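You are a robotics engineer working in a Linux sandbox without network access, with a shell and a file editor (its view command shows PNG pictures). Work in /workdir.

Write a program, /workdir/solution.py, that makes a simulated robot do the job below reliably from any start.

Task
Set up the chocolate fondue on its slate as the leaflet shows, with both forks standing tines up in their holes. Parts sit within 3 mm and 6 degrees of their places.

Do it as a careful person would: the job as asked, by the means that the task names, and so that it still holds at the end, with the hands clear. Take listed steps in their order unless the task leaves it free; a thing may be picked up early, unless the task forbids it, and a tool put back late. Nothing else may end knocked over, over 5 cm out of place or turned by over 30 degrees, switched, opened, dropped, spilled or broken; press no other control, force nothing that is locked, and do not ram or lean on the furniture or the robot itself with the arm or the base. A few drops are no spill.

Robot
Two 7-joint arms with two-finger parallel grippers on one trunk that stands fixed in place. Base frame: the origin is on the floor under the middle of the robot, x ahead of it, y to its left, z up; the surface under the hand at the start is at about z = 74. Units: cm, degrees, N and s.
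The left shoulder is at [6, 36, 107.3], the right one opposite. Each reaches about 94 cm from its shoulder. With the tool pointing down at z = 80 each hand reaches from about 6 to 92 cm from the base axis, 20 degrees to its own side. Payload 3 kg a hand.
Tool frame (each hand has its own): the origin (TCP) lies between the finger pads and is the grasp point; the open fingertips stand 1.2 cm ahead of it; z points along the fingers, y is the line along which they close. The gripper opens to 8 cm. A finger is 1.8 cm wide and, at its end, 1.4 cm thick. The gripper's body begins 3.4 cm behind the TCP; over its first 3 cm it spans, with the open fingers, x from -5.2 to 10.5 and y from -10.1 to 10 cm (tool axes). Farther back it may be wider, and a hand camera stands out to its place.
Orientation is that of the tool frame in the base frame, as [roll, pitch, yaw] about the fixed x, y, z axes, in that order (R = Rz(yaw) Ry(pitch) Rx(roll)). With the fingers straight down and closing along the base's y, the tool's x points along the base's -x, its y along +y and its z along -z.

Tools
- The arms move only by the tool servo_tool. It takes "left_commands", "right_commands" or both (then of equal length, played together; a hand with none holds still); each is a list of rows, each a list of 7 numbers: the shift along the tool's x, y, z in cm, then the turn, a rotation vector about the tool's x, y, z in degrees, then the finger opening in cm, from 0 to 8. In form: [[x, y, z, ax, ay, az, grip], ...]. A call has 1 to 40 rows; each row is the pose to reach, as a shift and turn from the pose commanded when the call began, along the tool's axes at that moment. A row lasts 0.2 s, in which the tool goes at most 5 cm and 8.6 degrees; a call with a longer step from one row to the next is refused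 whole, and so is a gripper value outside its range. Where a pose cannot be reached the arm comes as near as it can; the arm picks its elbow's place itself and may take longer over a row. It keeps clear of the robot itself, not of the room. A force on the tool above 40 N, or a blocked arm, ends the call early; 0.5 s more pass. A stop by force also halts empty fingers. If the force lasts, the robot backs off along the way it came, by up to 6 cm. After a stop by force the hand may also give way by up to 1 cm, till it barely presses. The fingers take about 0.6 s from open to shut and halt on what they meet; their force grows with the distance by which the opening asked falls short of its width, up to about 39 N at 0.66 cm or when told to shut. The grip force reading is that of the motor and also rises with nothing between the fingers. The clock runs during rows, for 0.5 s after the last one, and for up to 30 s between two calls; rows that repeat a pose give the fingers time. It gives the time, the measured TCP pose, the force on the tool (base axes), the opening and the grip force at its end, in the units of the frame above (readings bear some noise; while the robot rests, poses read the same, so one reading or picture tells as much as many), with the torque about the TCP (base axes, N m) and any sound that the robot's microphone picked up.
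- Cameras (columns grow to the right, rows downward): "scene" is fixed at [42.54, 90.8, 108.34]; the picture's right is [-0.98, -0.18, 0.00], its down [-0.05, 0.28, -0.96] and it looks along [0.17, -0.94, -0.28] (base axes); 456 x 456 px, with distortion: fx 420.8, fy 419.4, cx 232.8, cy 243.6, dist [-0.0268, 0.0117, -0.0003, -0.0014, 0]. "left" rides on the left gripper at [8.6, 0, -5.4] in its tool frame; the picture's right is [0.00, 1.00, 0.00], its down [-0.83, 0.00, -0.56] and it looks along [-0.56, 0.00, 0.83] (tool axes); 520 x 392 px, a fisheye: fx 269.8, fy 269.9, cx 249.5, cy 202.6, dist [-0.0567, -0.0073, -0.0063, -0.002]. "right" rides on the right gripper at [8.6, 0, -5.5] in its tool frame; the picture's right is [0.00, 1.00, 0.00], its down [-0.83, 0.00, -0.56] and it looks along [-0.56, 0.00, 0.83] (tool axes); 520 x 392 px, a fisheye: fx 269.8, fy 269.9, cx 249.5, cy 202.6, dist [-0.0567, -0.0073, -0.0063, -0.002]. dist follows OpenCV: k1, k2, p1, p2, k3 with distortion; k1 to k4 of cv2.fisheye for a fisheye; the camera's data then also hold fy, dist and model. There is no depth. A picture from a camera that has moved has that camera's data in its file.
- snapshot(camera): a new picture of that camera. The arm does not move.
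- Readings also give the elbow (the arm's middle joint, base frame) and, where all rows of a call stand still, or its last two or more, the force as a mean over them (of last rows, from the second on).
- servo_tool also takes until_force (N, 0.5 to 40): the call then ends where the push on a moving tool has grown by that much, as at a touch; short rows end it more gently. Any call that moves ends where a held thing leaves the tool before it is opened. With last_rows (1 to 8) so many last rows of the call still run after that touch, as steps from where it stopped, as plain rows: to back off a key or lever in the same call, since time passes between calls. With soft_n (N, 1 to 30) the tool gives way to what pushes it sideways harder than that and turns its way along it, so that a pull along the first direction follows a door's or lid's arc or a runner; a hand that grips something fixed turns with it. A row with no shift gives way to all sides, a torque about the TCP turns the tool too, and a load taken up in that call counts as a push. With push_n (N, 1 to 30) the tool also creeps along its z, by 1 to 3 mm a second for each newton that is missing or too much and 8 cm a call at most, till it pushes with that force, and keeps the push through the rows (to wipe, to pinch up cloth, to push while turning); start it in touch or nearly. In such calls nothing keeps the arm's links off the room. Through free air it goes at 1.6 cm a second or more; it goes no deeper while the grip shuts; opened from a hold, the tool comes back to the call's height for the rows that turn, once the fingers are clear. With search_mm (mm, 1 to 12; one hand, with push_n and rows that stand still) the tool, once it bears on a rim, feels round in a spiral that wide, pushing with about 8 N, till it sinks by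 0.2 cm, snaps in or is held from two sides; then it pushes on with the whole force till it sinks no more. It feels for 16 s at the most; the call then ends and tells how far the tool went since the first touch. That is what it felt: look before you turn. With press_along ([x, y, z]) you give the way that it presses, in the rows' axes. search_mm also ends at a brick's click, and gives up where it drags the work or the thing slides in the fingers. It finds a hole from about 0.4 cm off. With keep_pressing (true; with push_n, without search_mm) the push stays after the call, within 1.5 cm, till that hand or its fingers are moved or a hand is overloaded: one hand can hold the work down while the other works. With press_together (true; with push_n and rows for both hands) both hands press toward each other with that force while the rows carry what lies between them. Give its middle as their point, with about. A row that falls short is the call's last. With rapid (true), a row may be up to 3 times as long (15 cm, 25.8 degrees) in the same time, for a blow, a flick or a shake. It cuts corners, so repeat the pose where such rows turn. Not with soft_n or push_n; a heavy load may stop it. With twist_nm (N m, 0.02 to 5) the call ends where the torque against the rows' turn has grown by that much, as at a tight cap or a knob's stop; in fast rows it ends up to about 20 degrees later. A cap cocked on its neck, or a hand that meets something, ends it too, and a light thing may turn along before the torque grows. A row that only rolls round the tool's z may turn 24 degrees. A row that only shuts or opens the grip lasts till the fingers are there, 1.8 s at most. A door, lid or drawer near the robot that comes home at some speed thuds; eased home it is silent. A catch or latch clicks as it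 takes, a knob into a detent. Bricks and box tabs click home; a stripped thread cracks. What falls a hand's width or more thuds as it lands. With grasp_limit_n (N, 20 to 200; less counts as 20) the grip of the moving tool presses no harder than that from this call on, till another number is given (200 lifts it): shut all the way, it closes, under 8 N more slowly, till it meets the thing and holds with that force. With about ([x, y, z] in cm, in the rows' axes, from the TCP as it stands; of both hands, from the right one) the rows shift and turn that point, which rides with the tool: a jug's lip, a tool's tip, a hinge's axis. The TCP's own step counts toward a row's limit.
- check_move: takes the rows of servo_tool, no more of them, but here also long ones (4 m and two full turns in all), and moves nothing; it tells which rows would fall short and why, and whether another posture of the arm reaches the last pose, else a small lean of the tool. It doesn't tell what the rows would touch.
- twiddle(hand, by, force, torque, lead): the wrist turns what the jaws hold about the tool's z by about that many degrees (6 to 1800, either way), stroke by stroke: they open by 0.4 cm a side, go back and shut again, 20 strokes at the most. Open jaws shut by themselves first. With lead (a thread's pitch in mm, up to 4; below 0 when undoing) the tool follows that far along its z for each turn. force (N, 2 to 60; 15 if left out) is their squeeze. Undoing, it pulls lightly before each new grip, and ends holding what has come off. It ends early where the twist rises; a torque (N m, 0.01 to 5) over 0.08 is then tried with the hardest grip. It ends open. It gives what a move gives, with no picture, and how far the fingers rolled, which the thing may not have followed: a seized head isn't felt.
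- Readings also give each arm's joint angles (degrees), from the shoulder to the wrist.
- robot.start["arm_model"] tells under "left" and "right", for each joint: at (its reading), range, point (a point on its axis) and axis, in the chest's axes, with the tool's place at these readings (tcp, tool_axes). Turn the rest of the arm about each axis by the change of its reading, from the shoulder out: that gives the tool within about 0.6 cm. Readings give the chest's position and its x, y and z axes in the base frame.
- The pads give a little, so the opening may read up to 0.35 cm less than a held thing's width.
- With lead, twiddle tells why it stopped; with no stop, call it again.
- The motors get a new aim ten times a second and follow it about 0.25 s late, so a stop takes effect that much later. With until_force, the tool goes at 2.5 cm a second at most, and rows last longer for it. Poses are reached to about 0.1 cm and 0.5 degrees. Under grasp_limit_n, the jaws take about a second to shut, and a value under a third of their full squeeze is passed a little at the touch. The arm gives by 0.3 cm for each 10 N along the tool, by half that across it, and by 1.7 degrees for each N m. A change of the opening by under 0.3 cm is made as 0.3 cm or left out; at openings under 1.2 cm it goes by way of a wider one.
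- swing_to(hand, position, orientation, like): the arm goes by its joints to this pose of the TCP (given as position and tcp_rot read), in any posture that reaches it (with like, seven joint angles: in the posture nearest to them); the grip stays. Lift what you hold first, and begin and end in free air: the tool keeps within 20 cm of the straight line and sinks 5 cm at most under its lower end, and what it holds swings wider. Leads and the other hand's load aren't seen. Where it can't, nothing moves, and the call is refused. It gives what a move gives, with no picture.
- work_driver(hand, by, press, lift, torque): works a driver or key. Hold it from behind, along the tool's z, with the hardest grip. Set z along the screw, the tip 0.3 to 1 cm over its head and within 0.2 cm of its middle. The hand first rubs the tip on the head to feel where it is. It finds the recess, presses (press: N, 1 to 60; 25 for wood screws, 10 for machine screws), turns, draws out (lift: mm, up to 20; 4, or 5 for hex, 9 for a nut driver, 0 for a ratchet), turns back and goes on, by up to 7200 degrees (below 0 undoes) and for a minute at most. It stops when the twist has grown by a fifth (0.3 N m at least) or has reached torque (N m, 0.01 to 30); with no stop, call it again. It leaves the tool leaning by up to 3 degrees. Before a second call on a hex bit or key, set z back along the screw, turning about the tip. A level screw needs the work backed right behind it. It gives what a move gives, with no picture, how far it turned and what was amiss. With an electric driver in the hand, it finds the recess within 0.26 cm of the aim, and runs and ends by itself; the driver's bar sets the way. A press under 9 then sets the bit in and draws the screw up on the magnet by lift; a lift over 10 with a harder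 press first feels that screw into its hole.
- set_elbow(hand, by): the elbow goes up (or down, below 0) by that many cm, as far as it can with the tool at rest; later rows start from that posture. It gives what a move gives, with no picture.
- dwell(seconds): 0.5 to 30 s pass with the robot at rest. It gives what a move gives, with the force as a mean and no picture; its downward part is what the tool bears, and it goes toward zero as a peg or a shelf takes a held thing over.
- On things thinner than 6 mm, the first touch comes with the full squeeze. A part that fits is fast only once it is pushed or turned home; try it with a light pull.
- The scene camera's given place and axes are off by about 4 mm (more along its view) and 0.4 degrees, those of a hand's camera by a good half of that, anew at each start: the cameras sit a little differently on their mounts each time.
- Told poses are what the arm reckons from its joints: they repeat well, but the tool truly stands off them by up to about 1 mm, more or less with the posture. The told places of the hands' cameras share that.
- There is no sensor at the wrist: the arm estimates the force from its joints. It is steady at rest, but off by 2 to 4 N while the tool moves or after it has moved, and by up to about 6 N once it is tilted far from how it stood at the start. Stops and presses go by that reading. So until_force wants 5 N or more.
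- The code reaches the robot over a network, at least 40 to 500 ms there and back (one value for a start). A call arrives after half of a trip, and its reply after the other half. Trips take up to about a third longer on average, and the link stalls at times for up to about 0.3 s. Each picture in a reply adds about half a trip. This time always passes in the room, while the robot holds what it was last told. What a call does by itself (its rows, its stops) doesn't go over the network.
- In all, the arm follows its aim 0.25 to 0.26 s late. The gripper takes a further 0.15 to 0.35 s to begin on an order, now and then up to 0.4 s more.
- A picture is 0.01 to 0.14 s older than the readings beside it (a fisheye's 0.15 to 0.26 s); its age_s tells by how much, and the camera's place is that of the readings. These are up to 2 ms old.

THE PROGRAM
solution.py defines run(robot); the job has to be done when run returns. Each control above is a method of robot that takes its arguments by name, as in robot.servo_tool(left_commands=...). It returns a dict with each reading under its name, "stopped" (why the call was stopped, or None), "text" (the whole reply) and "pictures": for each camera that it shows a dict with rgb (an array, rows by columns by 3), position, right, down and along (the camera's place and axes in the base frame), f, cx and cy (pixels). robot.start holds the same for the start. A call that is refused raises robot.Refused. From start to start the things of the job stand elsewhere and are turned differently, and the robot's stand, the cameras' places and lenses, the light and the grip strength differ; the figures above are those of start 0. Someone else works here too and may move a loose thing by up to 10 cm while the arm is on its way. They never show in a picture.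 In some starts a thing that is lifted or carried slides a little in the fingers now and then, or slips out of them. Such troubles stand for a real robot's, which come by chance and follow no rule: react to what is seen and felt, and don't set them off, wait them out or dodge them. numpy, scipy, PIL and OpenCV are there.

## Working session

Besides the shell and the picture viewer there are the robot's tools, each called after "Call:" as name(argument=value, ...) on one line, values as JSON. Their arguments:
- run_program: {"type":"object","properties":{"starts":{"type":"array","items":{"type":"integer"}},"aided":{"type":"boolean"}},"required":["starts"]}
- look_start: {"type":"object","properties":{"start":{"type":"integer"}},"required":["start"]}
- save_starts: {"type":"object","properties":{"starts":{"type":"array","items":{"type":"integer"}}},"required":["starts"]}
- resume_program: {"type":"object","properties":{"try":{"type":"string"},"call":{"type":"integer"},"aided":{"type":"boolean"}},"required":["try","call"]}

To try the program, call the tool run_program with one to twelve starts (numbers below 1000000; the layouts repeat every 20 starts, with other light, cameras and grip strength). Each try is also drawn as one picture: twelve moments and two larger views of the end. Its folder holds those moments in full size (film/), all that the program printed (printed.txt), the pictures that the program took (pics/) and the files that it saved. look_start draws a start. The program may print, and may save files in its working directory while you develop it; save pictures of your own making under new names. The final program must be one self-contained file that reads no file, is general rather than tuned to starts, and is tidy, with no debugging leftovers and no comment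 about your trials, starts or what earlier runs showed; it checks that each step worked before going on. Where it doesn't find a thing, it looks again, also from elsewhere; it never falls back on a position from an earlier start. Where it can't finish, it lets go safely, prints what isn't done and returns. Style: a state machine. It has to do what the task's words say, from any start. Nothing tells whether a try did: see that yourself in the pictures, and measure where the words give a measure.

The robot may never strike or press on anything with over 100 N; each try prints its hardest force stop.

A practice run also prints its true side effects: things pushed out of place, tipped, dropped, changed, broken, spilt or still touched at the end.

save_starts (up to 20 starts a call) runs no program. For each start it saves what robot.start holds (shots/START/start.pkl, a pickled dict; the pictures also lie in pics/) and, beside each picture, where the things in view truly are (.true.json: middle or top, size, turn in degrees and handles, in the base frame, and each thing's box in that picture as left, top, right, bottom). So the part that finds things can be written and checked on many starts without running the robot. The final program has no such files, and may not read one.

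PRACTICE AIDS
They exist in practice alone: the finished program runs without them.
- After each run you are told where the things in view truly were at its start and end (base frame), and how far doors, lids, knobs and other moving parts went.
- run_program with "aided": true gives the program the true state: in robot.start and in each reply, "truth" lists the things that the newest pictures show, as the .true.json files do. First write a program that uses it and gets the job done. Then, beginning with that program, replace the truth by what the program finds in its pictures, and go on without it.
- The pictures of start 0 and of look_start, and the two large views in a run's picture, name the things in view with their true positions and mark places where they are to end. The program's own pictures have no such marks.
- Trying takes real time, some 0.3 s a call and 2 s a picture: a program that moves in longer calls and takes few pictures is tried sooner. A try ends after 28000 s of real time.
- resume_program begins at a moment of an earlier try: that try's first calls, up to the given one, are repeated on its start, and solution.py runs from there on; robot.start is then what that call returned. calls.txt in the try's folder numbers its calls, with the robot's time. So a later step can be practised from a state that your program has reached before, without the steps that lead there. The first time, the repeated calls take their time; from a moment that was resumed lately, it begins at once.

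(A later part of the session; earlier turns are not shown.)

```bash
cd /workdir && cat src/a_base.py src/b_arm.py
```

```text
"""Sets up the chocolate fondue on its slate, in the order of the leaflet.

Steps: candle into the recess, three legs into their bushes, ring onto the legs, pot onto the ring (handle
square to the slate, as in the leaflet's view from above), two forks tines up into their holes.
Every part is found with the hand cameras by fitting its outline, and is measured again in the fingers
before it is put down. Units: cm, degrees, N.
"""
from collections import Counter
from dataclasses import dataclass, replace
from enum import Enum, auto
from functools import cached_property
from itertools import product

import cv2
import numpy as np
from scipy.ndimage import map_coordinates
from scipy.optimize import least_squares
from scipy.spatial import KDTree
from scipy.spatial.transform import Rotation

# ---------------------------------------------------------------------------------------------- the kit

TABLE = 74.0

SLATE_HALF, SLATE_HEIGHT = (10.5, 7.0), 2.0
WARMER = np.array([-3.5, 0.0])
RECESS_RADIUS, RECESS_DEPTH = 2.0, 0.6
PEG_CIRCLE = [4.6 * np.array([np.cos(a), np.sin(a)]) for a in np.radians([60, 180, 300])]
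LEG_HOLES = [WARMER + offset for offset in PEG_CIRCLE]
FORK_HOLES = [np.array([8.3, 3.5]), np.array([8.3, -3.5])]
LEG_BUSH, FORK_BUSH = (0.46, 0.68), (0.59, 0.80)

HOLDER_HALF, HOLDER_HEIGHT = (4.5, 7.5), 2.6
LEG_SLOTS = [np.array([0.0, -5.5]), np.array([-2.8, 0.0]), np.array([2.8, 0.0])]
FORK_SLOTS = [np.array([-2.8, 5.5]), np.array([2.8, 5.5])]

CANDLE_RADIUS, CANDLE_HEIGHT = 1.9, 1.85
LEG_RADIUS, LEG_LENGTH, PEG_RADIUS, PEG_LENGTH = 0.7, 7.8, 0.44, 0.9
RING_OUTER, RING_INNER, RING_HOLE, RING_HEIGHT = 5.8, 3.0, 0.5, 1.0
POT_RADIUS, POT_WALL, POT_HEIGHT, POT_FOOT = 5.0, 0.4, 5.7, 0.7
POT_HANDLE_END, POT_HANDLE_HEIGHT = 10.2, 4.45
FORK_LENGTH, FORK_HANDLE, FORK_RADIUS, FORK_SINK = 16.2, 6.7, 0.53, 1.4

# ---------------------------------------------------------------------------------------------- frames

UP = np.array([0.0, 0.0, 1.0])
FINGERS_DOWN = np.diag([-1.0, 1.0, -1.0])


def unit(v):
    return v / (np.linalg.norm(v, axis=-1, keepdims=True) + 1e-12)


def wrap(angle, period=360.0):
    return (angle + period / 2) % period - period / 2


def turn(vector):
    """Rotation matrix of a rotation vector in degrees."""
    return cv2.Rodrigues(np.radians(np.asarray(vector, float)))[0]


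def frame(position=(0, 0, 0), rotation=None):
    pose = np.eye(4)
    pose[:3, 3] = position
    if rotation is not None:
        pose[:3, :3] = rotation
    return pose


def upright(xy, z=0.0, yaw=0.0):
    return frame((xy[0], xy[1], z), turn((0, 0, yaw)))


def inverse(pose):
    return frame(-pose[:3, :3].T @ pose[:3, 3], pose[:3, :3].T)


def carry(pose, points):
    return np.asarray(points, float) @ pose[:3, :3].T + pose[:3, 3]


def shifted(pose, shift):
    return frame(pose[:3, 3] + shift, pose[:3, :3])


def at_height(pose, z):
    return shifted(pose, UP * (z - pose[2, 3]))


def yaw_of(pose):
    return np.degrees(np.arctan2(pose[1, 0], pose[0, 0]))


def tilt_of(pose):
    return np.degrees(np.arccos(np.clip(pose[2, 2], -1, 1)))


def apart(a, b):
    """Level distance between the origins of two poses."""
    return np.linalg.norm(a[:2, 3] - b[:2, 3])


def gap_between(a, b):
    """Distance and angle between two poses."""
    step = inverse(a) @ b
    return np.linalg.norm(step[:3, 3]), np.degrees(Rotation.from_matrix(step[:3, :3]).magnitude())


def tool_pose(position, yaw=0.0, lean=0.0, roll=0.0):
    """Fingers down, the camera looking toward yaw; a positive lean points the fingers that way too."""
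    return frame(position, turn((0, 0, yaw)) @ turn((0, -lean, 0)) @ turn((roll, 0, 0)) @ FINGERS_DOWN)


def tool_angles(pose):
    m = pose[:3, :3] @ FINGERS_DOWN
    return np.degrees([np.arctan2(m[1, 0], m[0, 0]), np.arcsin(np.clip(m[2, 0], -1, 1)),
                       np.arctan2(m[2, 1], m[2, 2])])


def circle(radius, z, count, centre=(0, 0)):
    a = np.linspace(0, 2 * np.pi, count, endpoint=False)
    return np.c_[centre[0] + radius * np.cos(a), centre[1] + radius * np.sin(a), np.full(count, float(z))]


# ---------------------------------------------------------------------------------------------- the arms

SIDE = {"left": 1.0, "right": -1.0}
UPPER_ARM, FOREARM, WRIST_TO_TCP, WRIST_OFFSET = 32.66, 39.28, 20.7, 8.8
FULL_REACH = UPPER_ARM + FOREARM
ROLL_RANGE = (-209.0, 119.0)


def shoulder(hand):
    return np.array([6.0, 36.0 * SIDE[hand], 107.3])


def rest(hand):
    return tool_pose((40, 35 * SIDE[hand], 108))


def other(hand):
    return "left" if hand == "right" else "right"


@dataclass
class Posture:
    """How an arm stands, elbow up, for a tool pose, and how far it keeps from the other hand at its rest."""
    spare_reach: float
    room: float
    bend: float
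    roll: float
    wrist: np.ndarray
    elbow: np.ndarray

    @classmethod
    def of(cls, hand, pose):
        base, z = shoulder(hand), pose[:3, 2]
        hub = pose[:3, 3] - WRIST_TO_TCP * z
        forearm = unit(hub - base)
        for _ in range(4):
            out = unit(forearm - (forearm @ z) * z)
            wrist = hub - WRIST_OFFSET * out
            span = np.linalg.norm(wrist - base)
            line = (wrist - base) / span
            above = unit(UP - line[2] * line)
            span_cut = min(span, FULL_REACH - 1e-3)
            sag = np.arccos((FOREARM ** 2 + span_cut ** 2 - UPPER_ARM ** 2) / (2 * FOREARM * span_cut))
            elbow = wrist - FOREARM * (np.cos(sag) * line - np.sin(sag) * above)
            sag += np.radians(12.1)
            forearm = np.cos(sag) * line - np.sin(sag) * above
        roll = SIDE[hand] * np.degrees(np.arctan2(-out @ pose[:3, 1], -out @ pose[:3, 0]))
        bend = np.degrees(np.arccos(np.clip(forearm @ z, -1, 1)))
        room = np.linalg.norm(np.array([pose[:3, 3], hub, wrist])[:, :2] - rest(other(hand))[:2, 3], axis=1).min()
        return cls(FULL_REACH - span, room, bend, wrap(roll + 45) - 45, wrist, elbow)

    def strain(self):
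        """0 for an easy posture, above 1 for one that the arm can't be trusted to take."""
        spare_roll = min(self.roll - ROLL_RANGE[0], ROLL_RANGE[1] - self.roll)
        return max(0.0, (3.5 - self.spare_reach) / 2.7, (28 - self.room) / 5, (35 - self.bend) / 20, (25 - spare_roll) / 20)


def between(hand, start, end, share):
    """Poses on the straight way from start to end, turning the way that keeps the wrist off its stop."""
    first, last = tool_angles(start), tool_angles(end)
    turned = SIDE[hand] * (Posture.of(hand, end).roll - Posture.of(hand, start).roll)
    for pose, sign in ((end, 1), (start, -1)):
        dx, dy = pose[:2, 3] - shoulder(hand)[:2]
        turned += sign * np.degrees(np.arctan2(dy, dx))
    last[0] = first[0] + turned + wrap(last[0] - first[0] - turned)
    shift = end[:3, 3] - start[:3, 3]
    shares = share(np.linalg.norm(shift), np.linalg.norm(last - first))
    return [tool_pose(start[:3, 3] + s * shift, *(first + s * (last - first))) for s in shares]


def eased(step, angle_step):
    """Shares of a move that starts and ends gently and keeps within the given steps per row."""
    def share(distance, angle):
        count = int(np.ceil(max(distance / step, angle / angle_step))) + 2
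        speed = np.ones(count)
        if count > 3:
            speed[[0, -1]] = 0.5
        return np.cumsum(speed) / speed.sum()
    return share


class Setback(Exception):
    """A move that couldn't be made or was cut short."""


class Arm:
    """One arm: keeps the commanded pose, which the rows of servo_tool refer to, and the last readings."""

    def __init__(self, robot, hand):
        self.robot, self.hand = robot, hand
        self.reply = robot.start
        self.aim = self.pose
        self.opening = 8.0
        self.mount = None

    @property
    def pose(self):
        angles = Rotation.from_euler("xyz", self.reply[self.hand + "_tcp_rot"], degrees=True)
        return frame(self.reply[self.hand + "_position"], angles.as_matrix())

    @property
    def width(self):
        return self.reply[self.hand + "_gripper_width"]

    def look(self):
        picture = self.robot.snapshot(camera=self.hand)["pictures"][self.hand]
        return View(picture, self.pose, self.width, np.eye(4) if self.mount is None else self.mount)

    def play(self, poses, **options):
        """Plays one pose per row. Returns why the arm stopped early, or None."""
        while poses:
            rows = []
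            for pose in poses[:40]:
                step = inverse(self.aim) @ pose
                vector = Rotation.from_matrix(step[:3, :3]).as_rotvec(degrees=True)
                if np.linalg.norm(vector) > 170:
                    break
                rows.append([float(v) for v in (*step[:3, 3], *vector, self.opening)])
            try:
                self.reply = self.robot.servo_tool(**{self.hand + "_commands": rows}, **options)
            except self.robot.Refused as refusal:
                raise Setback(str(refusal))
            self.aim, poses = poses[len(rows) - 1], poses[len(rows):]
            stopped = self.reply["stopped"]
            if stopped:
                self.aim = self.pose
                return stopped
        return None

    def move(self, *targets, step=4.0, angle_step=8.0, **options):
        """Goes straight through the targets. Raises Setback if the last isn't reached."""
        for _ in range(3):
            poses, start = [], self.aim
            for target in targets:
                poses += between(self.hand, start, target, eased(step, angle_step))
                start = target
            stopped = self.play(poses + [start], **options)
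            if stopped:
                raise Setback(stopped)
            distance, angle = gap_between(self.pose, start)
            if distance < 0.25 and angle < 0.7:
                return
            self.aim, targets = self.pose, targets[-1:]
        if distance > 0.6 or angle > 2:
            raise Setback("the arm falls short of its aim")

    def descend(self, target):
        """Comes straight down to the target, and stops at a touch on the way."""
        try:
            self.move(at_height(target, self.aim[2, 3] - 0.5), target, step=0.8, until_force=7)
        except Setback:
            if gap_between(self.pose, target)[0] > 0.3:
                raise

    def settle(self, target, tip=np.eye(4)):
        """Nudges the aim, against the joints' friction, till the tool and its load's tip are where the target puts them."""
        for _ in range(4):
            distance, angle = gap_between(self.pose, target)
            if apart(self.pose @ tip, target @ tip) < 0.04 and distance < 0.12 and angle < 0.4:
                return
            stopped = self.play([target @ inverse(self.pose) @ self.aim] * 3)
            if stopped:
                raise Setback(stopped)

    def lower(self, depth, force=6):
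        """Sinks slowly till the tool bears on something, and tells whether it did."""
        start = self.aim
        poses = [shifted(start, -UP * d) for d in np.arange(0.2, depth + 0.2, 0.2)]
        sag = start[2, 3] - self.pose[2, 3]
        if not self.play(poses + poses[-1:], until_force=force):
            return False
        self.aim = at_height(start, self.pose[2, 3] + sag)
        return True

    def grip(self, opening, **options):
        self.opening = opening
        self.play([self.aim] * 3, **options)
```

```bash
cd /workdir && cat src/c_plan.py
```

```text
# ---------------------------------------------------------------------------------------------- clearance

CRUISE = TABLE + 22


def rod(start, end, radius):
    """A rod as a row of balls (x, y, z, radius), the end balls within its length."""
    start, end = np.array(start, float), np.array(end, float)
    inset = radius * unit(end - start)
    points = np.linspace(start + inset, end - inset, int(np.linalg.norm(end - start) / 0.7) + 2)
    return np.c_[points, np.full(len(points), radius)]


def balls(*point_sets):
    points = np.vstack(point_sets)
    return np.c_[points, np.zeros(len(points))]


def board(half, z):
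    x, y = np.meshgrid(*[np.linspace(-h, h, int(h * 1.5) + 1) for h in half])
    return balls(np.c_[x.ravel(), y.ravel(), np.full(x.size, z)])


BODIES = {
    "slate": board(SLATE_HALF, SLATE_HEIGHT),
    "holder": board(HOLDER_HALF, HOLDER_HEIGHT),
    "candle": balls(*[circle(r, z, 10) for r, z in ((CANDLE_RADIUS, 0), (CANDLE_RADIUS, CANDLE_HEIGHT), (0.3, 1.8))]),
    "leg": rod((0, 0, 0), (0, 0, LEG_LENGTH), LEG_RADIUS),
    "ring": balls(*[circle(r, z, 30) for r in (RING_INNER, RING_OUTER) for z in (0, RING_HEIGHT)]),
    "pot": np.vstack([balls(circle(3.5, 0, 16), circle(POT_RADIUS, 2.5, 30), circle(POT_RADIUS, POT_HEIGHT, 30),
                            circle(2.5, POT_HEIGHT, 10)),
                      rod((0, -POT_RADIUS, POT_HANDLE_HEIGHT), (0, -POT_HANDLE_END, POT_HANDLE_HEIGHT), 1.0)]),
    "fork": np.vstack([rod((0, 0, 0), (0, 0, FORK_HANDLE), FORK_RADIUS),
                       rod((0, 0, FORK_HANDLE), (0, 0, FORK_LENGTH), 0.35)]),
}


def body(kind, pose):
    return np.c_[carry(pose, BODIES[kind][:, :3]), BODIES[kind][:, 3]]


def gripper_boxes(opening):
    """The gripper as boxes in the tool frame: (low corner, high corner) each."""
    gap = opening / 2
    boxes = [((-2.8, -10.4, -11.0), (2.8, 10.4, -3.4)),
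             ((-5.2, -1.7, -8.0), (-2.8, 1.7, -4.3)),
             ((7.5, -1.5, -8.3), (11.0, 1.5, -4.6)),
             ((2.8, -0.5, -9.7), (8.0, 0.5, -6.8)),
             ((-4.5, -4.5, -26.0), (4.5, 9.2, -11.0))]
    for low, high in (((-0.9, gap, -0.8), (0.9, gap + 1.4, 1.2)), ((-1.1, gap, -3.4), (1.1, gap + 2.7, -0.8))):
        boxes += [(low, high), ((low[0], -high[1], low[2]), (high[0], -low[1], high[2]))]
    return np.array(boxes)


def box_corners(boxes):
    pick = np.array([[(i >> k) & 1 for k in range(3)] for i in range(8)], bool)
    return np.where(pick, boxes[:, 1:2], boxes[:, 0:1])


def clearance(hand, pose, opening, obstacles, load=None):
    """Least gap between the table or the obstacles and the gripper, the forearm or the load (balls in the tool frame)."""
    boxes, posture = gripper_boxes(opening), Posture.of(hand, pose)
    lows = carry(pose, box_corners(boxes))[..., 2].min(axis=1)
    fingertips = lows[5:].min()
    gap = min(lows[:5].min(), posture.wrist[2] - 7.5) - TABLE
    if fingertips < TABLE - 0.02:
        return fingertips - TABLE
    if load is not None:
        gap = min(gap, (carry(pose, load[:, :3])[:, 2] - load[:, 3]).min() - TABLE + 0.5)
    near = obstacles[np.linalg.norm(obstacles[:, :3] - pose[:3, 3], axis=1) < 38]
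    if not len(near):
        return gap
    local = carry(inverse(pose), near[:, :3])
    beyond = np.maximum(boxes[:, 0] - local[:, None], local[:, None] - boxes[:, 1])
    signed = np.linalg.norm(np.maximum(beyond, 0), axis=2) + np.minimum(beyond.max(axis=2), 0)
    signed[near[:, 2] + near[:, 3] < fingertips - 0.05, 5:] = np.inf
    gap = min(gap, (signed.min(axis=1) - near[:, 3]).min())
    line = posture.elbow - posture.wrist
    offset = near[:, :3] - posture.wrist
    along = np.clip(offset @ line / (line @ line), 0, 1)
    gap = min(gap, (np.linalg.norm(offset - along[:, None] * line, axis=1) - near[:, 3]).min() - 7.5)
    if load is not None:
        close = np.all((local > load[:, :3].min(axis=0) - 4) & (local < load[:, :3].max(axis=0) + 4), axis=1)
        if close.any():
            spans = np.linalg.norm(local[close, None] - load[:, :3], axis=2)
            gap = min(gap, (spans - near[close, 3:] - load[:, 3]).min())
    return gap


def burden(hand, pose, opening, obstacles, load=None, least=0.25, ample=2.0):
    """Cost of a tool pose: it grows with strain and with nearness to things, and is infinite beyond the limits."""
    strain = Posture.of(hand, pose).strain()
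    if strain > 1:
        return np.inf
    gap = clearance(hand, pose, opening, obstacles, load)
    if gap < least:
        return np.inf
    return 4 * strain ** 2 + 6 * max(0.0, (ample - gap) / (ample - least)) ** 2


def plumb(pose):
    """The tool pose with the fingers straight down, if they lean far over."""
    yaw, lean, _ = tool_angles(pose)
    return tool_pose(pose[:3, 3], yaw) if abs(lean) > 35 else pose


def route(hand, start, end, opening, obstacles, load=None):
    """Waypoints from start to end: up, across and down. An empty hand passes high above things, a load stays low."""
    tilts = abs(tool_angles(start)[1] - tool_angles(end)[1]) > 35
    low = min(start[2, 3], end[2, 3])
    liked = max(low, CRUISE) if load is None else low
    side = np.cross(UP, unit((end[:3, 3] - start[:3, 3]) * (1, 1, 0)))
    lane = sorted((start[1, 3], end[1, 3]))
    margins = {2.0: 0, 1.2: 30 if load is None else 3, 0.4: 60}
    options = sorted((abs(height - liked) + 0.2 * abs(bow) + margins[margin], height, bow, margin)
                     for height in liked + np.arange(-21, 30, 1.5) if height > low - 1.4
                     for bow in (0, 4, -4, 8, -8, 14, -14) for margin in margins)
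    for _, height, bow, margin in options:
        first, last = (at_height(pose, max(height, pose[2, 3])) for pose in (start, end))
        across = [plumb(first), plumb(last)] if tilts else [first, last]
        if bow:
            middle = shifted(between(hand, *across, lambda *_: [0.5])[0], bow * side)
            if not lane[0] - 4 < middle[1, 3] < lane[1] + 4:
                continue
            across.insert(1, middle)
        way = [start, first, *across, last, end]
        poses = [first] + [pose for a, b in zip(way[1:-2], way[2:-1]) for pose in between(hand, a, b, eased(1.5, 6))]
        if (all(Posture.of(hand, pose).strain() < 1.2 for pose in poses)
                and all(clearance(hand, pose, opening, obstacles, load) > margin for pose in poses)):
            return [b for a, b in zip(way, way[1:]) if not np.allclose(a, b)]
    return None


# ---------------------------------------------------------------------------------------------- grasps

LEANS = (0, -8, 8, -15, 15, -22, 22, 30)
ANY_SPIN = range(0, 360, 15)
SPINS = {"candle": ANY_SPIN, "leg": ANY_SPIN, "ring": (0, 120, 240), "pot": (0,), "fork": (0, 180)}


@dataclass
class Grasp:
    """A tool pose in a part's frame, the opening before it, the part's width there and a cost for how little it is liked."""
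    pose: np.ndarray
    jaws: float
    width: float
    cost: float
    sideways: bool = False


def fingertip_depth(lean):
    return 1.2 * np.cos(np.radians(lean)) + 0.9 * abs(np.sin(np.radians(lean)))


def upright_grasps(kind):
    for lean in LEANS:
        tip, cost = fingertip_depth(lean), (lean / 14) ** 2
        if kind == "candle":
            yield from (Grasp(tool_pose((0, 0, RECESS_DEPTH + 0.25 + tip), yaw, lean), 6.4, 3.7, cost) for yaw in ANY_SPIN)
        elif kind == "leg":
            yield from (Grasp(tool_pose((0, 0, LEG_LENGTH - depth), yaw, lean), 3.6, 1.35, cost + 4 * (2.5 - depth))
                        for depth in (2.5, 1.9) for yaw in ANY_SPIN)
        elif kind == "fork":
            yield from (Grasp(tool_pose((0, 0, FORK_LENGTH - 2.2), yaw, lean), 2.4, 0.2, cost) for yaw in (0, 180))
        else:
            if kind == "ring":
                radius, z, bearings, jaws, width = (RING_INNER + RING_OUTER) / 2, 0.15 + tip, range(0, 360, 20), 5.0, 2.77
            else:
                radius, z, bearings, jaws, width = POT_RADIUS - 0.34, POT_HEIGHT - 2.0 + tip, range(-45, 226, 15), 3.0, 0.55
            for bearing in bearings:
                position = turn((0, 0, bearing)) @ (radius, 0, z)
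                yield from (Grasp(tool_pose(position, bearing + side, lean), jaws, width, 2 * cost) for side in (90, -90))


def lying_grasps(kind):
    """Grasps from above on a rod that lies with its x axis up; the hand then leans far over when the rod stands."""
    if kind == "leg":
        radius, places = 0.62, [(6.0, 1.35, 0), (5.1, 1.35, 0), (4.2, 1.35, 1)]
    else:
        radius, places = FORK_RADIUS, [(5.7, 1.0, 0), (4.4, 1.0, 1), (8.5, 0.3, 2), (10.3, 0.3, 3), (12.0, 0.3, 4)]
    for lean, (z, width, cost), spare in product((-72, -82, -58, -44, 72, 58, 44), places, (1.9, 1.0)):
        rise = fingertip_depth(90 - abs(lean)) - radius + 0.08
        cost += ((abs(lean) - 72) / 16) ** 2 + 2 * (lean > 0) + 1.9 - spare
        yield Grasp(tool_pose((rise, 0, z), 0 if lean < 0 else 180, lean), width + spare, width, cost, True)


def lies(pose):
    return tilt_of(pose) > 45


@dataclass
class Plan:
    """A hand, its grasp, the seat that the part is to go to, and the part's turn about the upright there."""
    hand: str
    grasp: Grasp
    seat: object
    spin: float
    cost: float


def effort(hand, pose, kind, opening, obstacles, **gaps):
    """Cost of working at a tool pose and of rising from it to the height that the part is carried at."""
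    risen = Posture.of(hand, shifted(pose, UP * (9 if kind in ("leg", "fork") else 5))).strain()
    if risen > 1:
        return np.inf
    twist = (Posture.of(hand, pose).roll + 20) / 150
    return burden(hand, pose, opening, obstacles, **gaps) + 2 * risen ** 2 + twist ** 2


def best_plan(kind, source, seat, obstacles, hand_costs, shunned):
    """The easiest way to take a part from its pose to the seat, or None. Shunned grasps and their like cost more."""
    best, place_costs = Plan("", None, seat, 0, np.inf), {}
    for hand, hand_cost in hand_costs.items():
        for grasp in lying_grasps(kind) if lies(source) else upright_grasps(kind):
            cost = hand_cost + grasp.cost
            cost += sum(2.5 for plan in shunned if plan.hand == hand and gap_between(plan.grasp.pose, grasp.pose)[1] < 25)
            if cost < best.cost:
                cost += effort(hand, source @ grasp.pose, kind, grasp.jaws, obstacles)
            for spin in ANY_SPIN if grasp.sideways else SPINS[kind]:
                if cost >= best.cost:
                    break
                place = seat.pose @ upright((0, 0), 0, spin) @ grasp.pose
                key = (hand, *np.round(place[:3].ravel() * 100).astype(int))
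                if key not in place_costs:
                    place_costs[key] = effort(hand, place, kind, grasp.jaws - 0.8, obstacles, least=0.1, ample=1.0)
                if cost + place_costs[key] < best.cost:
                    best = Plan(hand, grasp, seat, spin, cost + place_costs[key])
    return best if best.hand else None
```

```bash
cd /workdir && cat src/d_view.py
```

```text
# ---------------------------------------------------------------------------------------------- outlines
# An outline is an array with a row per edge point: place (3), tangent (3, the thing's inside on its left),
# the change of colour expected from inside to outside (3, zeros for any change) and a weight.

ANY = (0.0, 0.0, 0.0)
BRIGHTER, DARKER = (0.58, 0.58, 0.58), (-0.58, -0.58, -0.58)
LESS_RED, LESS_BROWN = (-0.8, 0.4, 0.4), (-1.0, 0.0, 1.0)
SLACK = {"pot": 0.05, "handle": 0.05, "fork": 0.04, "candle": 0.025}


def edge_rows(points, tangents, change, weight):
    return np.c_[points, np.broadcast_to(tangents, points.shape), np.tile((*change, weight), (len(points), 1))]


def rim(radius, z, count, change=ANY, weight=1.0, centre=(0, 0)):
    points = circle(radius, z, count, centre)
    return edge_rows(points, np.cross(UP, unit(points - (*centre, z))), change, weight)


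def segment(start, end, count, change=ANY, weight=1.0):
    return edge_rows(np.linspace(start, end, count), unit(np.subtract(end, start, dtype=float)), change, weight)


def flanks(start, end, radii, eye, count, change=ANY, weight=1.0):
    """The two sides of a round rod as they are seen from the eye."""
    start, end = np.array(start, float), np.array(end, float)
    axis = unit(end - start)
    toward = eye - start - ((eye - start) @ axis) * axis
    sine = min(np.mean(radii) / np.linalg.norm(toward), 0.9)
    sides = [sine * unit(toward) + sign * np.sqrt(1 - sine ** 2) * np.cross(axis, unit(toward)) for sign in (1, -1)]
    return np.vstack([segment(start + radii[0] * sides[0], end + radii[1] * sides[0], count, change, weight),
                      segment(end + radii[1] * sides[1], start + radii[0] * sides[1], count, change, weight)])


def rectangle(half, z, weight=1.0):
    corners = np.array([(1, -1, 0), (1, 1, 0), (-1, 1, 0), (-1, -1, 0)]) * (*half, 0) + UP * z
    return np.vstack([segment(a + unit(b - a), b - unit(b - a), int(np.linalg.norm(b - a) * 1.2), ANY, weight)
                      for a, b in zip(corners, np.roll(corners, -1, axis=0))])


def far_side(rows, eye, sign=1):
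    return rows[sign * np.einsum("ij,ij->i", rows[:, :2], eye[:2] - rows[:, :2]) < 0]


def near_side(rows, eye):
    return far_side(rows, eye, -1)


def pot_belly(eye):
    """The contour of the pot's rounded wall."""
    t = np.linspace(0, 1, 40)[:, None]
    profile = (1 - t) ** 2 * (4.9, 5.0) + 2 * t * (1 - t) * (5.0, 1.0) + t ** 2 * (3.65, POT_FOOT)
    rows = rim(1.0, 0.0, 48, LESS_RED, 0.3)
    grazed = np.argmax((profile[:, 0] - rows[:, :2] @ eye[:2, None]) / (eye[2] - profile[:, 1]), axis=1)
    rows[:, :3] = np.c_[rows[:, :2] * profile[grazed, :1], profile[grazed, 1]]
    return rows[grazed > 0]


def outline(kind, eye):
    """The edges of a thing in its own frame, for an eye at the given place in that frame."""
    if kind == "slate":
        rows = [rectangle(SLATE_HALF, SLATE_HEIGHT, 0.5)]
        for holes, (inner, outer) in ((LEG_HOLES, LEG_BUSH), (FORK_HOLES, FORK_BUSH)):
            for hole in holes:
                rows += [rim(inner, SLATE_HEIGHT, 14, BRIGHTER, 1.0, hole), rim(outer, SLATE_HEIGHT, 14, DARKER, 0.8, hole)]
    elif kind == "holder":
        rows = [rectangle(HOLDER_HALF, HOLDER_HEIGHT)]
        for slots, bush in ((LEG_SLOTS, LEG_BUSH), (FORK_SLOTS, FORK_BUSH)):
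            rows += [rim(bush[0], HOLDER_HEIGHT, 10, BRIGHTER, 1.0, slot) for slot in slots]
    elif kind == "candle":
        rows = [near_side(rim(CANDLE_RADIUS, CANDLE_HEIGHT, 40, DARKER), eye),
                far_side(rim(CANDLE_RADIUS, CANDLE_HEIGHT, 40), eye), rim(CANDLE_RADIUS, 0.1, 24, ANY, 0.3)]
    elif kind == "ring":
        rows = [rim(RING_OUTER, RING_HEIGHT, 60), rim(RING_INNER, RING_HEIGHT, 36),
                rim(RING_OUTER, 0, 48, BRIGHTER, 0.6), rim(RING_INNER, 0, 24, DARKER, 0.6), outline("holes", eye)]
    elif kind == "holes":
        rows = [rim(RING_HOLE, RING_HEIGHT, 14, ANY, 1.0, hole) for hole in PEG_CIRCLE]
    elif kind == "pot":
        rows = [far_side(rim(POT_RADIUS - 0.04, POT_HEIGHT + 0.07, 60, LESS_RED), eye), pot_belly(eye),
                rim(POT_RADIUS - POT_WALL - 0.01, POT_HEIGHT, 60, np.negative(LESS_RED)), outline("handle", eye)]
    elif kind == "handle":
        rows = [flanks((0, -6.0, POT_HANDLE_HEIGHT - 0.05), (0, -9.7, POT_HANDLE_HEIGHT + 0.05), (0.84, 1.02), eye, 12,
                       LESS_RED)]
    elif kind == "leg":
        low, high, hexagon = PEG_LENGTH, LEG_LENGTH - PEG_LENGTH, 0.97 * LEG_RADIUS
        rows = [flanks((0, 0, low + 0.2), (0, 0, high - 0.2), (hexagon, hexagon), eye, 12, BRIGHTER, 0.6),
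                flanks((0, 0, high + 0.3), (0, 0, LEG_LENGTH - 0.15), (PEG_RADIUS, PEG_RADIUS), eye, 3, ANY, 0.6),
                flanks((0, 0, 0.15), (0, 0, low - 0.3), (PEG_RADIUS, PEG_RADIUS), eye, 3, ANY, 0.4),
                rim(hexagon, low, 20, BRIGHTER), rim(PEG_RADIUS, high, 16, DARKER),
                rim(PEG_RADIUS - 0.1, LEG_LENGTH, 12, ANY, 0.5), rim(PEG_RADIUS - 0.07, 0.03, 12, ANY, 0.5)]
    elif kind == "stem":
        rows = [flanks((0, 0, FORK_HANDLE + 1.3), (0, 0, FORK_LENGTH - 3), (0.16, 0.16), eye, 8, ANY, 0.3)]
    else:
        rows = [flanks((0, 0, 0.5), (0, 0, FORK_HANDLE - 0.4), (FORK_RADIUS, FORK_RADIUS), eye, 12, LESS_BROWN),
                rim(FORK_RADIUS - 0.04, 0.12, 24, LESS_BROWN, 1.5),
                far_side(rim(FORK_RADIUS - 0.07, FORK_HANDLE + 0.05, 20, LESS_BROWN, 1.5), eye), outline("stem", eye)]
    return np.vstack(rows)


TUBES = {
    "candle": [(0, CANDLE_RADIUS, 0, CANDLE_HEIGHT)],
    "leg": [(0, 0.95 * LEG_RADIUS, PEG_LENGTH, LEG_LENGTH - PEG_LENGTH), (0, PEG_RADIUS, 0, LEG_LENGTH)],
    "ring": [(RING_INNER, RING_OUTER, 0, RING_HEIGHT)],
    "pot": [(POT_RADIUS - POT_WALL, POT_RADIUS - 0.2, 3.0, POT_HEIGHT - 0.05), (0, 3.9, 1.0, 3.1)],
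    "fork": [(0, FORK_RADIUS, 0, FORK_HANDLE), (0, 0.13, FORK_HANDLE, FORK_LENGTH)],
}
TUBES["handle"] = TUBES["pot"]
BOXES = {
    "slate": [((-SLATE_HALF[0], -SLATE_HALF[1], 0), (*SLATE_HALF, SLATE_HEIGHT))],
    "holder": [((-HOLDER_HALF[0], -HOLDER_HALF[1], 0), (*HOLDER_HALF, HOLDER_HEIGHT))],
    "pot": [((-0.65, -POT_HANDLE_END, POT_HANDLE_HEIGHT - 0.55), (0.65, -POT_RADIUS, POT_HANDLE_HEIGHT + 0.55))],
}


def blocked(points, eye, boxes=(), tubes=(), grow=0.0):
    """Which lines of sight from the points to the eye pass through the boxes or upright tubes."""
    way = eye - points
    way[np.abs(way) < 1e-6] = 1e-6
    first = 0.12 / np.linalg.norm(way, axis=1)
    hit = np.zeros(len(points), bool)
    for low, high in boxes:
        a, b = (np.subtract(low, grow) - points) / way, (np.add(high, grow) - points) / way
        hit |= np.maximum(np.minimum(a, b).max(axis=1), first) < np.minimum(np.maximum(a, b).min(axis=1), 1)
    for inner, outer, low, high in tubes:
        a, b = (low - grow - points[:, 2]) / way[:, 2], (high + grow - points[:, 2]) / way[:, 2]
        square = (way[:, :2] ** 2).sum(axis=1)
        nearest = -(points[:, :2] * way[:, :2]).sum(axis=1) / square
        miss = ((points[:, :2] + nearest[:, None] * way[:, :2]) ** 2).sum(axis=1)
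        half = np.sqrt(np.maximum((outer + grow) ** 2 - miss, 0) / square)
        enter = np.maximum(np.maximum(np.minimum(a, b), nearest - half), first)
        leave = np.minimum(np.minimum(np.maximum(a, b), nearest + half), 1)
        widest = miss + square * np.maximum((enter - nearest) ** 2, (leave - nearest) ** 2)
        hit |= (enter < leave) & (widest > max(inner - grow, 0) ** 2)
    return hit


def hidden(points, eye, things, grow):
    hit = np.zeros(len(points), bool)
    for kind, pose in things:
        back = inverse(pose)
        hit |= blocked(carry(back, points), carry(back, eye), BOXES.get(kind, ()), TUBES.get(kind, ()), grow)
    return hit


def occupied(points, things, grow):
    """Which points lie within the things, grown by a margin."""
    hit = np.zeros(len(points), bool)
    for kind, pose in things:
        local = carry(inverse(pose), points)
        radius, z = np.hypot(local[:, 0], local[:, 1]), local[:, 2]
        for low, high in BOXES.get(kind, ()):
            hit |= np.all((local > np.subtract(low, grow)) & (local < np.add(high, grow)), axis=1)
        for inner, outer, low, high in TUBES.get(kind, ()):
            hit |= (radius > inner - grow) & (radius < outer + grow) & (z > low - grow) & (z < high + grow)
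    return hit


# ---------------------------------------------------------------------------------------------- pictures


class View:
    """A picture of a hand's fisheye camera, with the camera's pose corrected by the calibrated mount."""

    def __init__(self, picture, tool, opening, mount):
        self.told = frame(picture["position"], np.c_[picture["right"], picture["down"], picture["along"]])
        self.pose = self.told @ mount
        self.tool, self.opening = tool, opening
        self.focal = np.array([picture["f"], picture["fy"]])
        self.centre = np.array([picture["cx"], picture["cy"]])
        self.distortion = np.r_[np.asarray(picture["dist"])[3::-1], 1.0]
        self.rgb = cv2.GaussianBlur(np.asarray(picture["rgb"], np.float32), (0, 0), 0.6)
        self.grain = np.median(np.abs(self.rgb - cv2.GaussianBlur(self.rgb, (0, 0), 1.0))[40:-40, 60:-60])

    @property
    def eye(self):
        return self.pose[:3, 3]

    def project(self, points):
        local = (points - self.eye) @ self.pose[:3, :3]
        radius = np.hypot(local[..., 0], local[..., 1]) + 1e-9
        angle = np.arctan2(radius, local[..., 2])
        bent = angle * np.polyval(self.distortion, np.minimum(angle, 1.3) ** 2)
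        return local[..., :2] * (bent / radius)[..., None] * self.focal + self.centre

    def sample(self, pixels, image=None):
        image = self.rgb if image is None else image
        flat = pixels.reshape(len(pixels), -1, 2).astype(np.float32)
        values = cv2.remap(image, flat[..., 0], flat[..., 1], cv2.INTER_LINEAR, borderMode=cv2.BORDER_REPLICATE)
        return values.reshape(*pixels.shape[:-1], -1)

    def shows(self, points):
        """Which points lie in the picture and aren't behind the gripper."""
        pixels = self.project(points)
        size = np.array(self.rgb.shape[1::-1])
        inside = np.all((pixels > 3) & (pixels < size - 4), axis=1)
        inside &= np.linalg.norm((pixels - self.centre) / self.focal, axis=1) < 0.95
        boxes, back = gripper_boxes(self.opening), inverse(self.tool)
        return inside & ~blocked(carry(back, points), carry(back, self.eye), [boxes[0], *boxes[5:]], grow=0.06)

    def visible_edges(self, pieces, pose, others):
        """Edge rows, in the frame of pose, of the pieces (kind, pose in that frame) that nothing hides.

        A further column tells how loosely each is to be taken, as the outline's own errors grow with nearness.
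        """
        rows = []
        for kind, offset in pieces:
            edges = outline(kind, carry(inverse(pose @ offset), self.eye))
            distance = np.linalg.norm(carry(pose @ offset, edges[:, :3]) - self.eye, axis=1)
            loose = np.hypot(1, 2 * SLACK.get(kind, 0.012) * self.focal[0] / distance)
            rows.append(np.c_[carry(offset, edges[:, :3]), edges[:, 3:6] @ offset[:3, :3].T, edges[:, 6:], loose])
        rows = np.vstack(rows)
        points = carry(pose, rows[:, :3])
        own = [(kind, pose @ offset) for kind, offset in pieces]
        keep = self.shows(points) & (points[:, 2] > TABLE - 0.3)
        return rows[keep & ~hidden(points, self.eye, own, -0.035) & ~hidden(points, self.eye, others, 0.08)]

    def normals(self, rows, pose):
        pixels = self.project(carry(pose, rows[:, :3]))
        along = unit(self.project(carry(pose, rows[:, :3] + 0.02 * rows[:, 3:6])) - pixels)
        return pixels, np.c_[-along[:, 1], along[:, 0]]

    def match(self, rows, pose, reach):
        """For each edge row: the picture's nearest fitting edge, its normal and how distinct it is (0 to 1)."""
        pixels, normals = self.normals(rows, pose)
        normals *= rows[:, 10:]
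        steps = np.arange(-reach - 1, reach + 1.01, 0.5)
        line = pixels[:, None] + steps[:, None] * normals[:, None]
        along = 0.8 * normals[:, None, ::-1] * (1, -1)
        colours = sum(self.sample(line + k * along) for k in (-1, 0, 1)) / 3
        level = colours.mean(axis=1) + 20
        slope = (colours[:, 2:] - colours[:, :-2]) / level[:, None]
        strength = contrast(slope, rows[:, None, 6:9])
        offsets = steps[1:-1]
        peaks = (strength[:, 1:-1] >= strength[:, :-2]) & (strength[:, 1:-1] > strength[:, 2:])
        rank = np.sqrt(strength[:, 1:-1]) * peaks * np.exp(-0.5 * (offsets[1:-1] / reach) ** 2)
        index, best = np.arange(len(rows)), rank.argmax(axis=1) + 1
        before, peak, after = (strength[index, best + k] for k in (-1, 0, 1))
        found = offsets[best] + 0.25 * np.clip((before - after) / (before - 2 * peak + after - 1e-9), -1, 1)
        floor = np.maximum(self.grain * np.where(rows[:, 6:9].any(axis=1), 2.5, 3.5) / level.mean(axis=1), 0.025)
        distinct = np.clip((peak - floor) / 0.05, 0, 1) * (rank.max(axis=1) > 0)
        return pixels + found[:, None] * normals, normals / rows[:, 10:] ** 2, distinct

    @cached_property
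    def slopes(self):
        smooth = np.log(cv2.GaussianBlur(self.rgb, (0, 0), 1.0) + 20)
        return [cv2.Sobel(smooth, cv2.CV_32F, *order, scale=1 / 8) for order in ((1, 0), (0, 1))]

    def comb(self, rows, pose, offsets):
        """For each of the given small offsets of the pose, how well it lays the rows on the picture's edges."""
        _, normals = self.normals(rows, pose)
        poses = pose @ offsets
        pixels = self.project(rows[:, :3] @ poses[:, :3, :3].transpose(0, 2, 1) + poses[:, None, :3, 3])
        x, y = (self.sample(pixels, slope) for slope in self.slopes)
        across = contrast(x * normals[:, :1] + y * normals[:, 1:], rows[:, 6:9])
        lengthwise = contrast(x * normals[:, 1:] - y * normals[:, :1], np.zeros(3))
        edge = np.maximum(across - lengthwise, 0)
        return edge / (edge + 0.06) @ rows[:, 9]


def contrast(slope, change):
    expected = np.maximum((slope * change).sum(axis=-1), 0)
    return np.where(np.any(change, axis=-1), expected, np.linalg.norm(slope, axis=-1))


# ---------------------------------------------------------------------------------------------- fitting

ON_TABLE = (1.0, 1.0, 0.0, 0.0, 0.0, 10.0)


def offset_pose(values):
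    return frame(values[:3], turn(values[3:]))


@dataclass
class Fit:
    pose: np.ndarray
    support: float = 0.0
    seen: int = 0

    def holds(self, support, seen=12):
        return self.support >= support and self.seen >= seen


def offset_grid(*spans):
    """All offsets on a grid; a span is (reach, step) for each of x, y, z and the turns about them, or None."""
    axes = [np.arange(-round(span[0] / span[1]), round(span[0] / span[1]) + 1) * span[1] if span else [0] for span in spans]
    return np.array([offset_pose(values) for values in product(*axes)])


def level_offsets(shift, step, angle):
    return offset_grid((shift, step), (shift, step), None, None, None, (angle, 10 * step))


def fit(views, pieces, guess, freedom=ON_TABLE, others=(), offsets=None):
    """Fits the outline of rigidly joined pieces to the pictures.

    freedom is the spread expected in x, y, z and in the turns about them, in the frame of the guess; 0 fixes one.
    offsets are changes of the guess that are combed first. The result tells what share of the outline was found.
    """
    start = guess
    if offsets is not None:
        scores = [view.comb(rows, guess, offsets) for view in views
                  for rows in [view.visible_edges(pieces, guess, others)] if len(rows) >= 8]
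        if not scores:
            return Fit(guess)
        start = guess @ offsets[np.argmax(np.sum(scores, axis=0))]
    freedom = np.array(freedom, float)
    basis = np.diag(freedom)[freedom > 0]
    state = np.zeros(len(basis))
    for reach in (4.0, 3.0, 2.0, 1.5):
        pose = start @ offset_pose(state @ basis)
        sights = [(view, rows, *view.match(rows, pose, reach)) for view in views
                  for rows in [view.visible_edges(pieces, pose, others)] if len(rows)]
        if sum(len(sight[1]) for sight in sights) < 8:
            return Fit(guess)
        weights = np.concatenate([rows[:, 9] for _, rows, *_ in sights])
        distinct = np.concatenate([sight[4] for sight in sights])

        def misses(values):
            trial = start @ offset_pose(values @ basis)
            return np.concatenate([((view.project(carry(trial, rows[:, :3])) - found) * normals).sum(axis=1)
                                   for view, rows, found, normals, _ in sights])

        miss = misses(state)
        slopes = np.array([misses(state + 0.01 * e) - miss for e in np.eye(len(basis))]).T / 0.01
        change = np.zeros(len(basis))
        for _ in range(6):
            trust = weights * distinct / (1 + ((miss + slopes @ change) / (0.4 * reach)) ** 2) ** 2
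            change = -np.linalg.solve(slopes.T * trust @ slopes + np.eye(len(basis)), slopes.T * trust @ miss + state)
        state = state + change
    support = weights @ (distinct * (np.abs(misses(state)) < 0.9)) / weights.sum()
    return Fit(start @ offset_pose(state @ basis), support, len(weights))


def calibrate(views, slate, others):
    """The camera mount's error and the slate's pose, from pictures of the slate under different wrist turns."""
    pieces = [("slate", np.eye(4))]
    sights = []
    for view in views:
        own = fit([view], pieces, slate, (0.5, 0.5, 0.3, 0.5, 0.5, 2.0), others, level_offsets(0.9, 0.15, 3))
        if own.holds(0.5, 60):
            rows = view.visible_edges(pieces, own.pose, others)
            sights.append((view, rows, *view.match(rows, own.pose, 1.5)))
    if len(sights) < 3:
        return None

    def misses(values):
        pose = slate @ upright(values[6:8], 0, values[8])
        result = [values[:6] / (0.25, 0.25, 0.25, 0.3, 0.3, 0.3) * 0.5]
        for view, rows, found, normals, distinct in sights:
            view.pose = view.told @ offset_pose(values[:6])
            miss = ((view.project(carry(pose, rows[:, :3])) - found) * normals).sum(axis=1)
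            result.append(miss * np.sqrt(distinct * rows[:, 9]))
        return np.concatenate(result)

    values = least_squares(misses, np.zeros(9), loss="soft_l1", f_scale=0.4).x
    return offset_pose(values[:6]), slate @ upright(values[6:8], 0, values[8])
```

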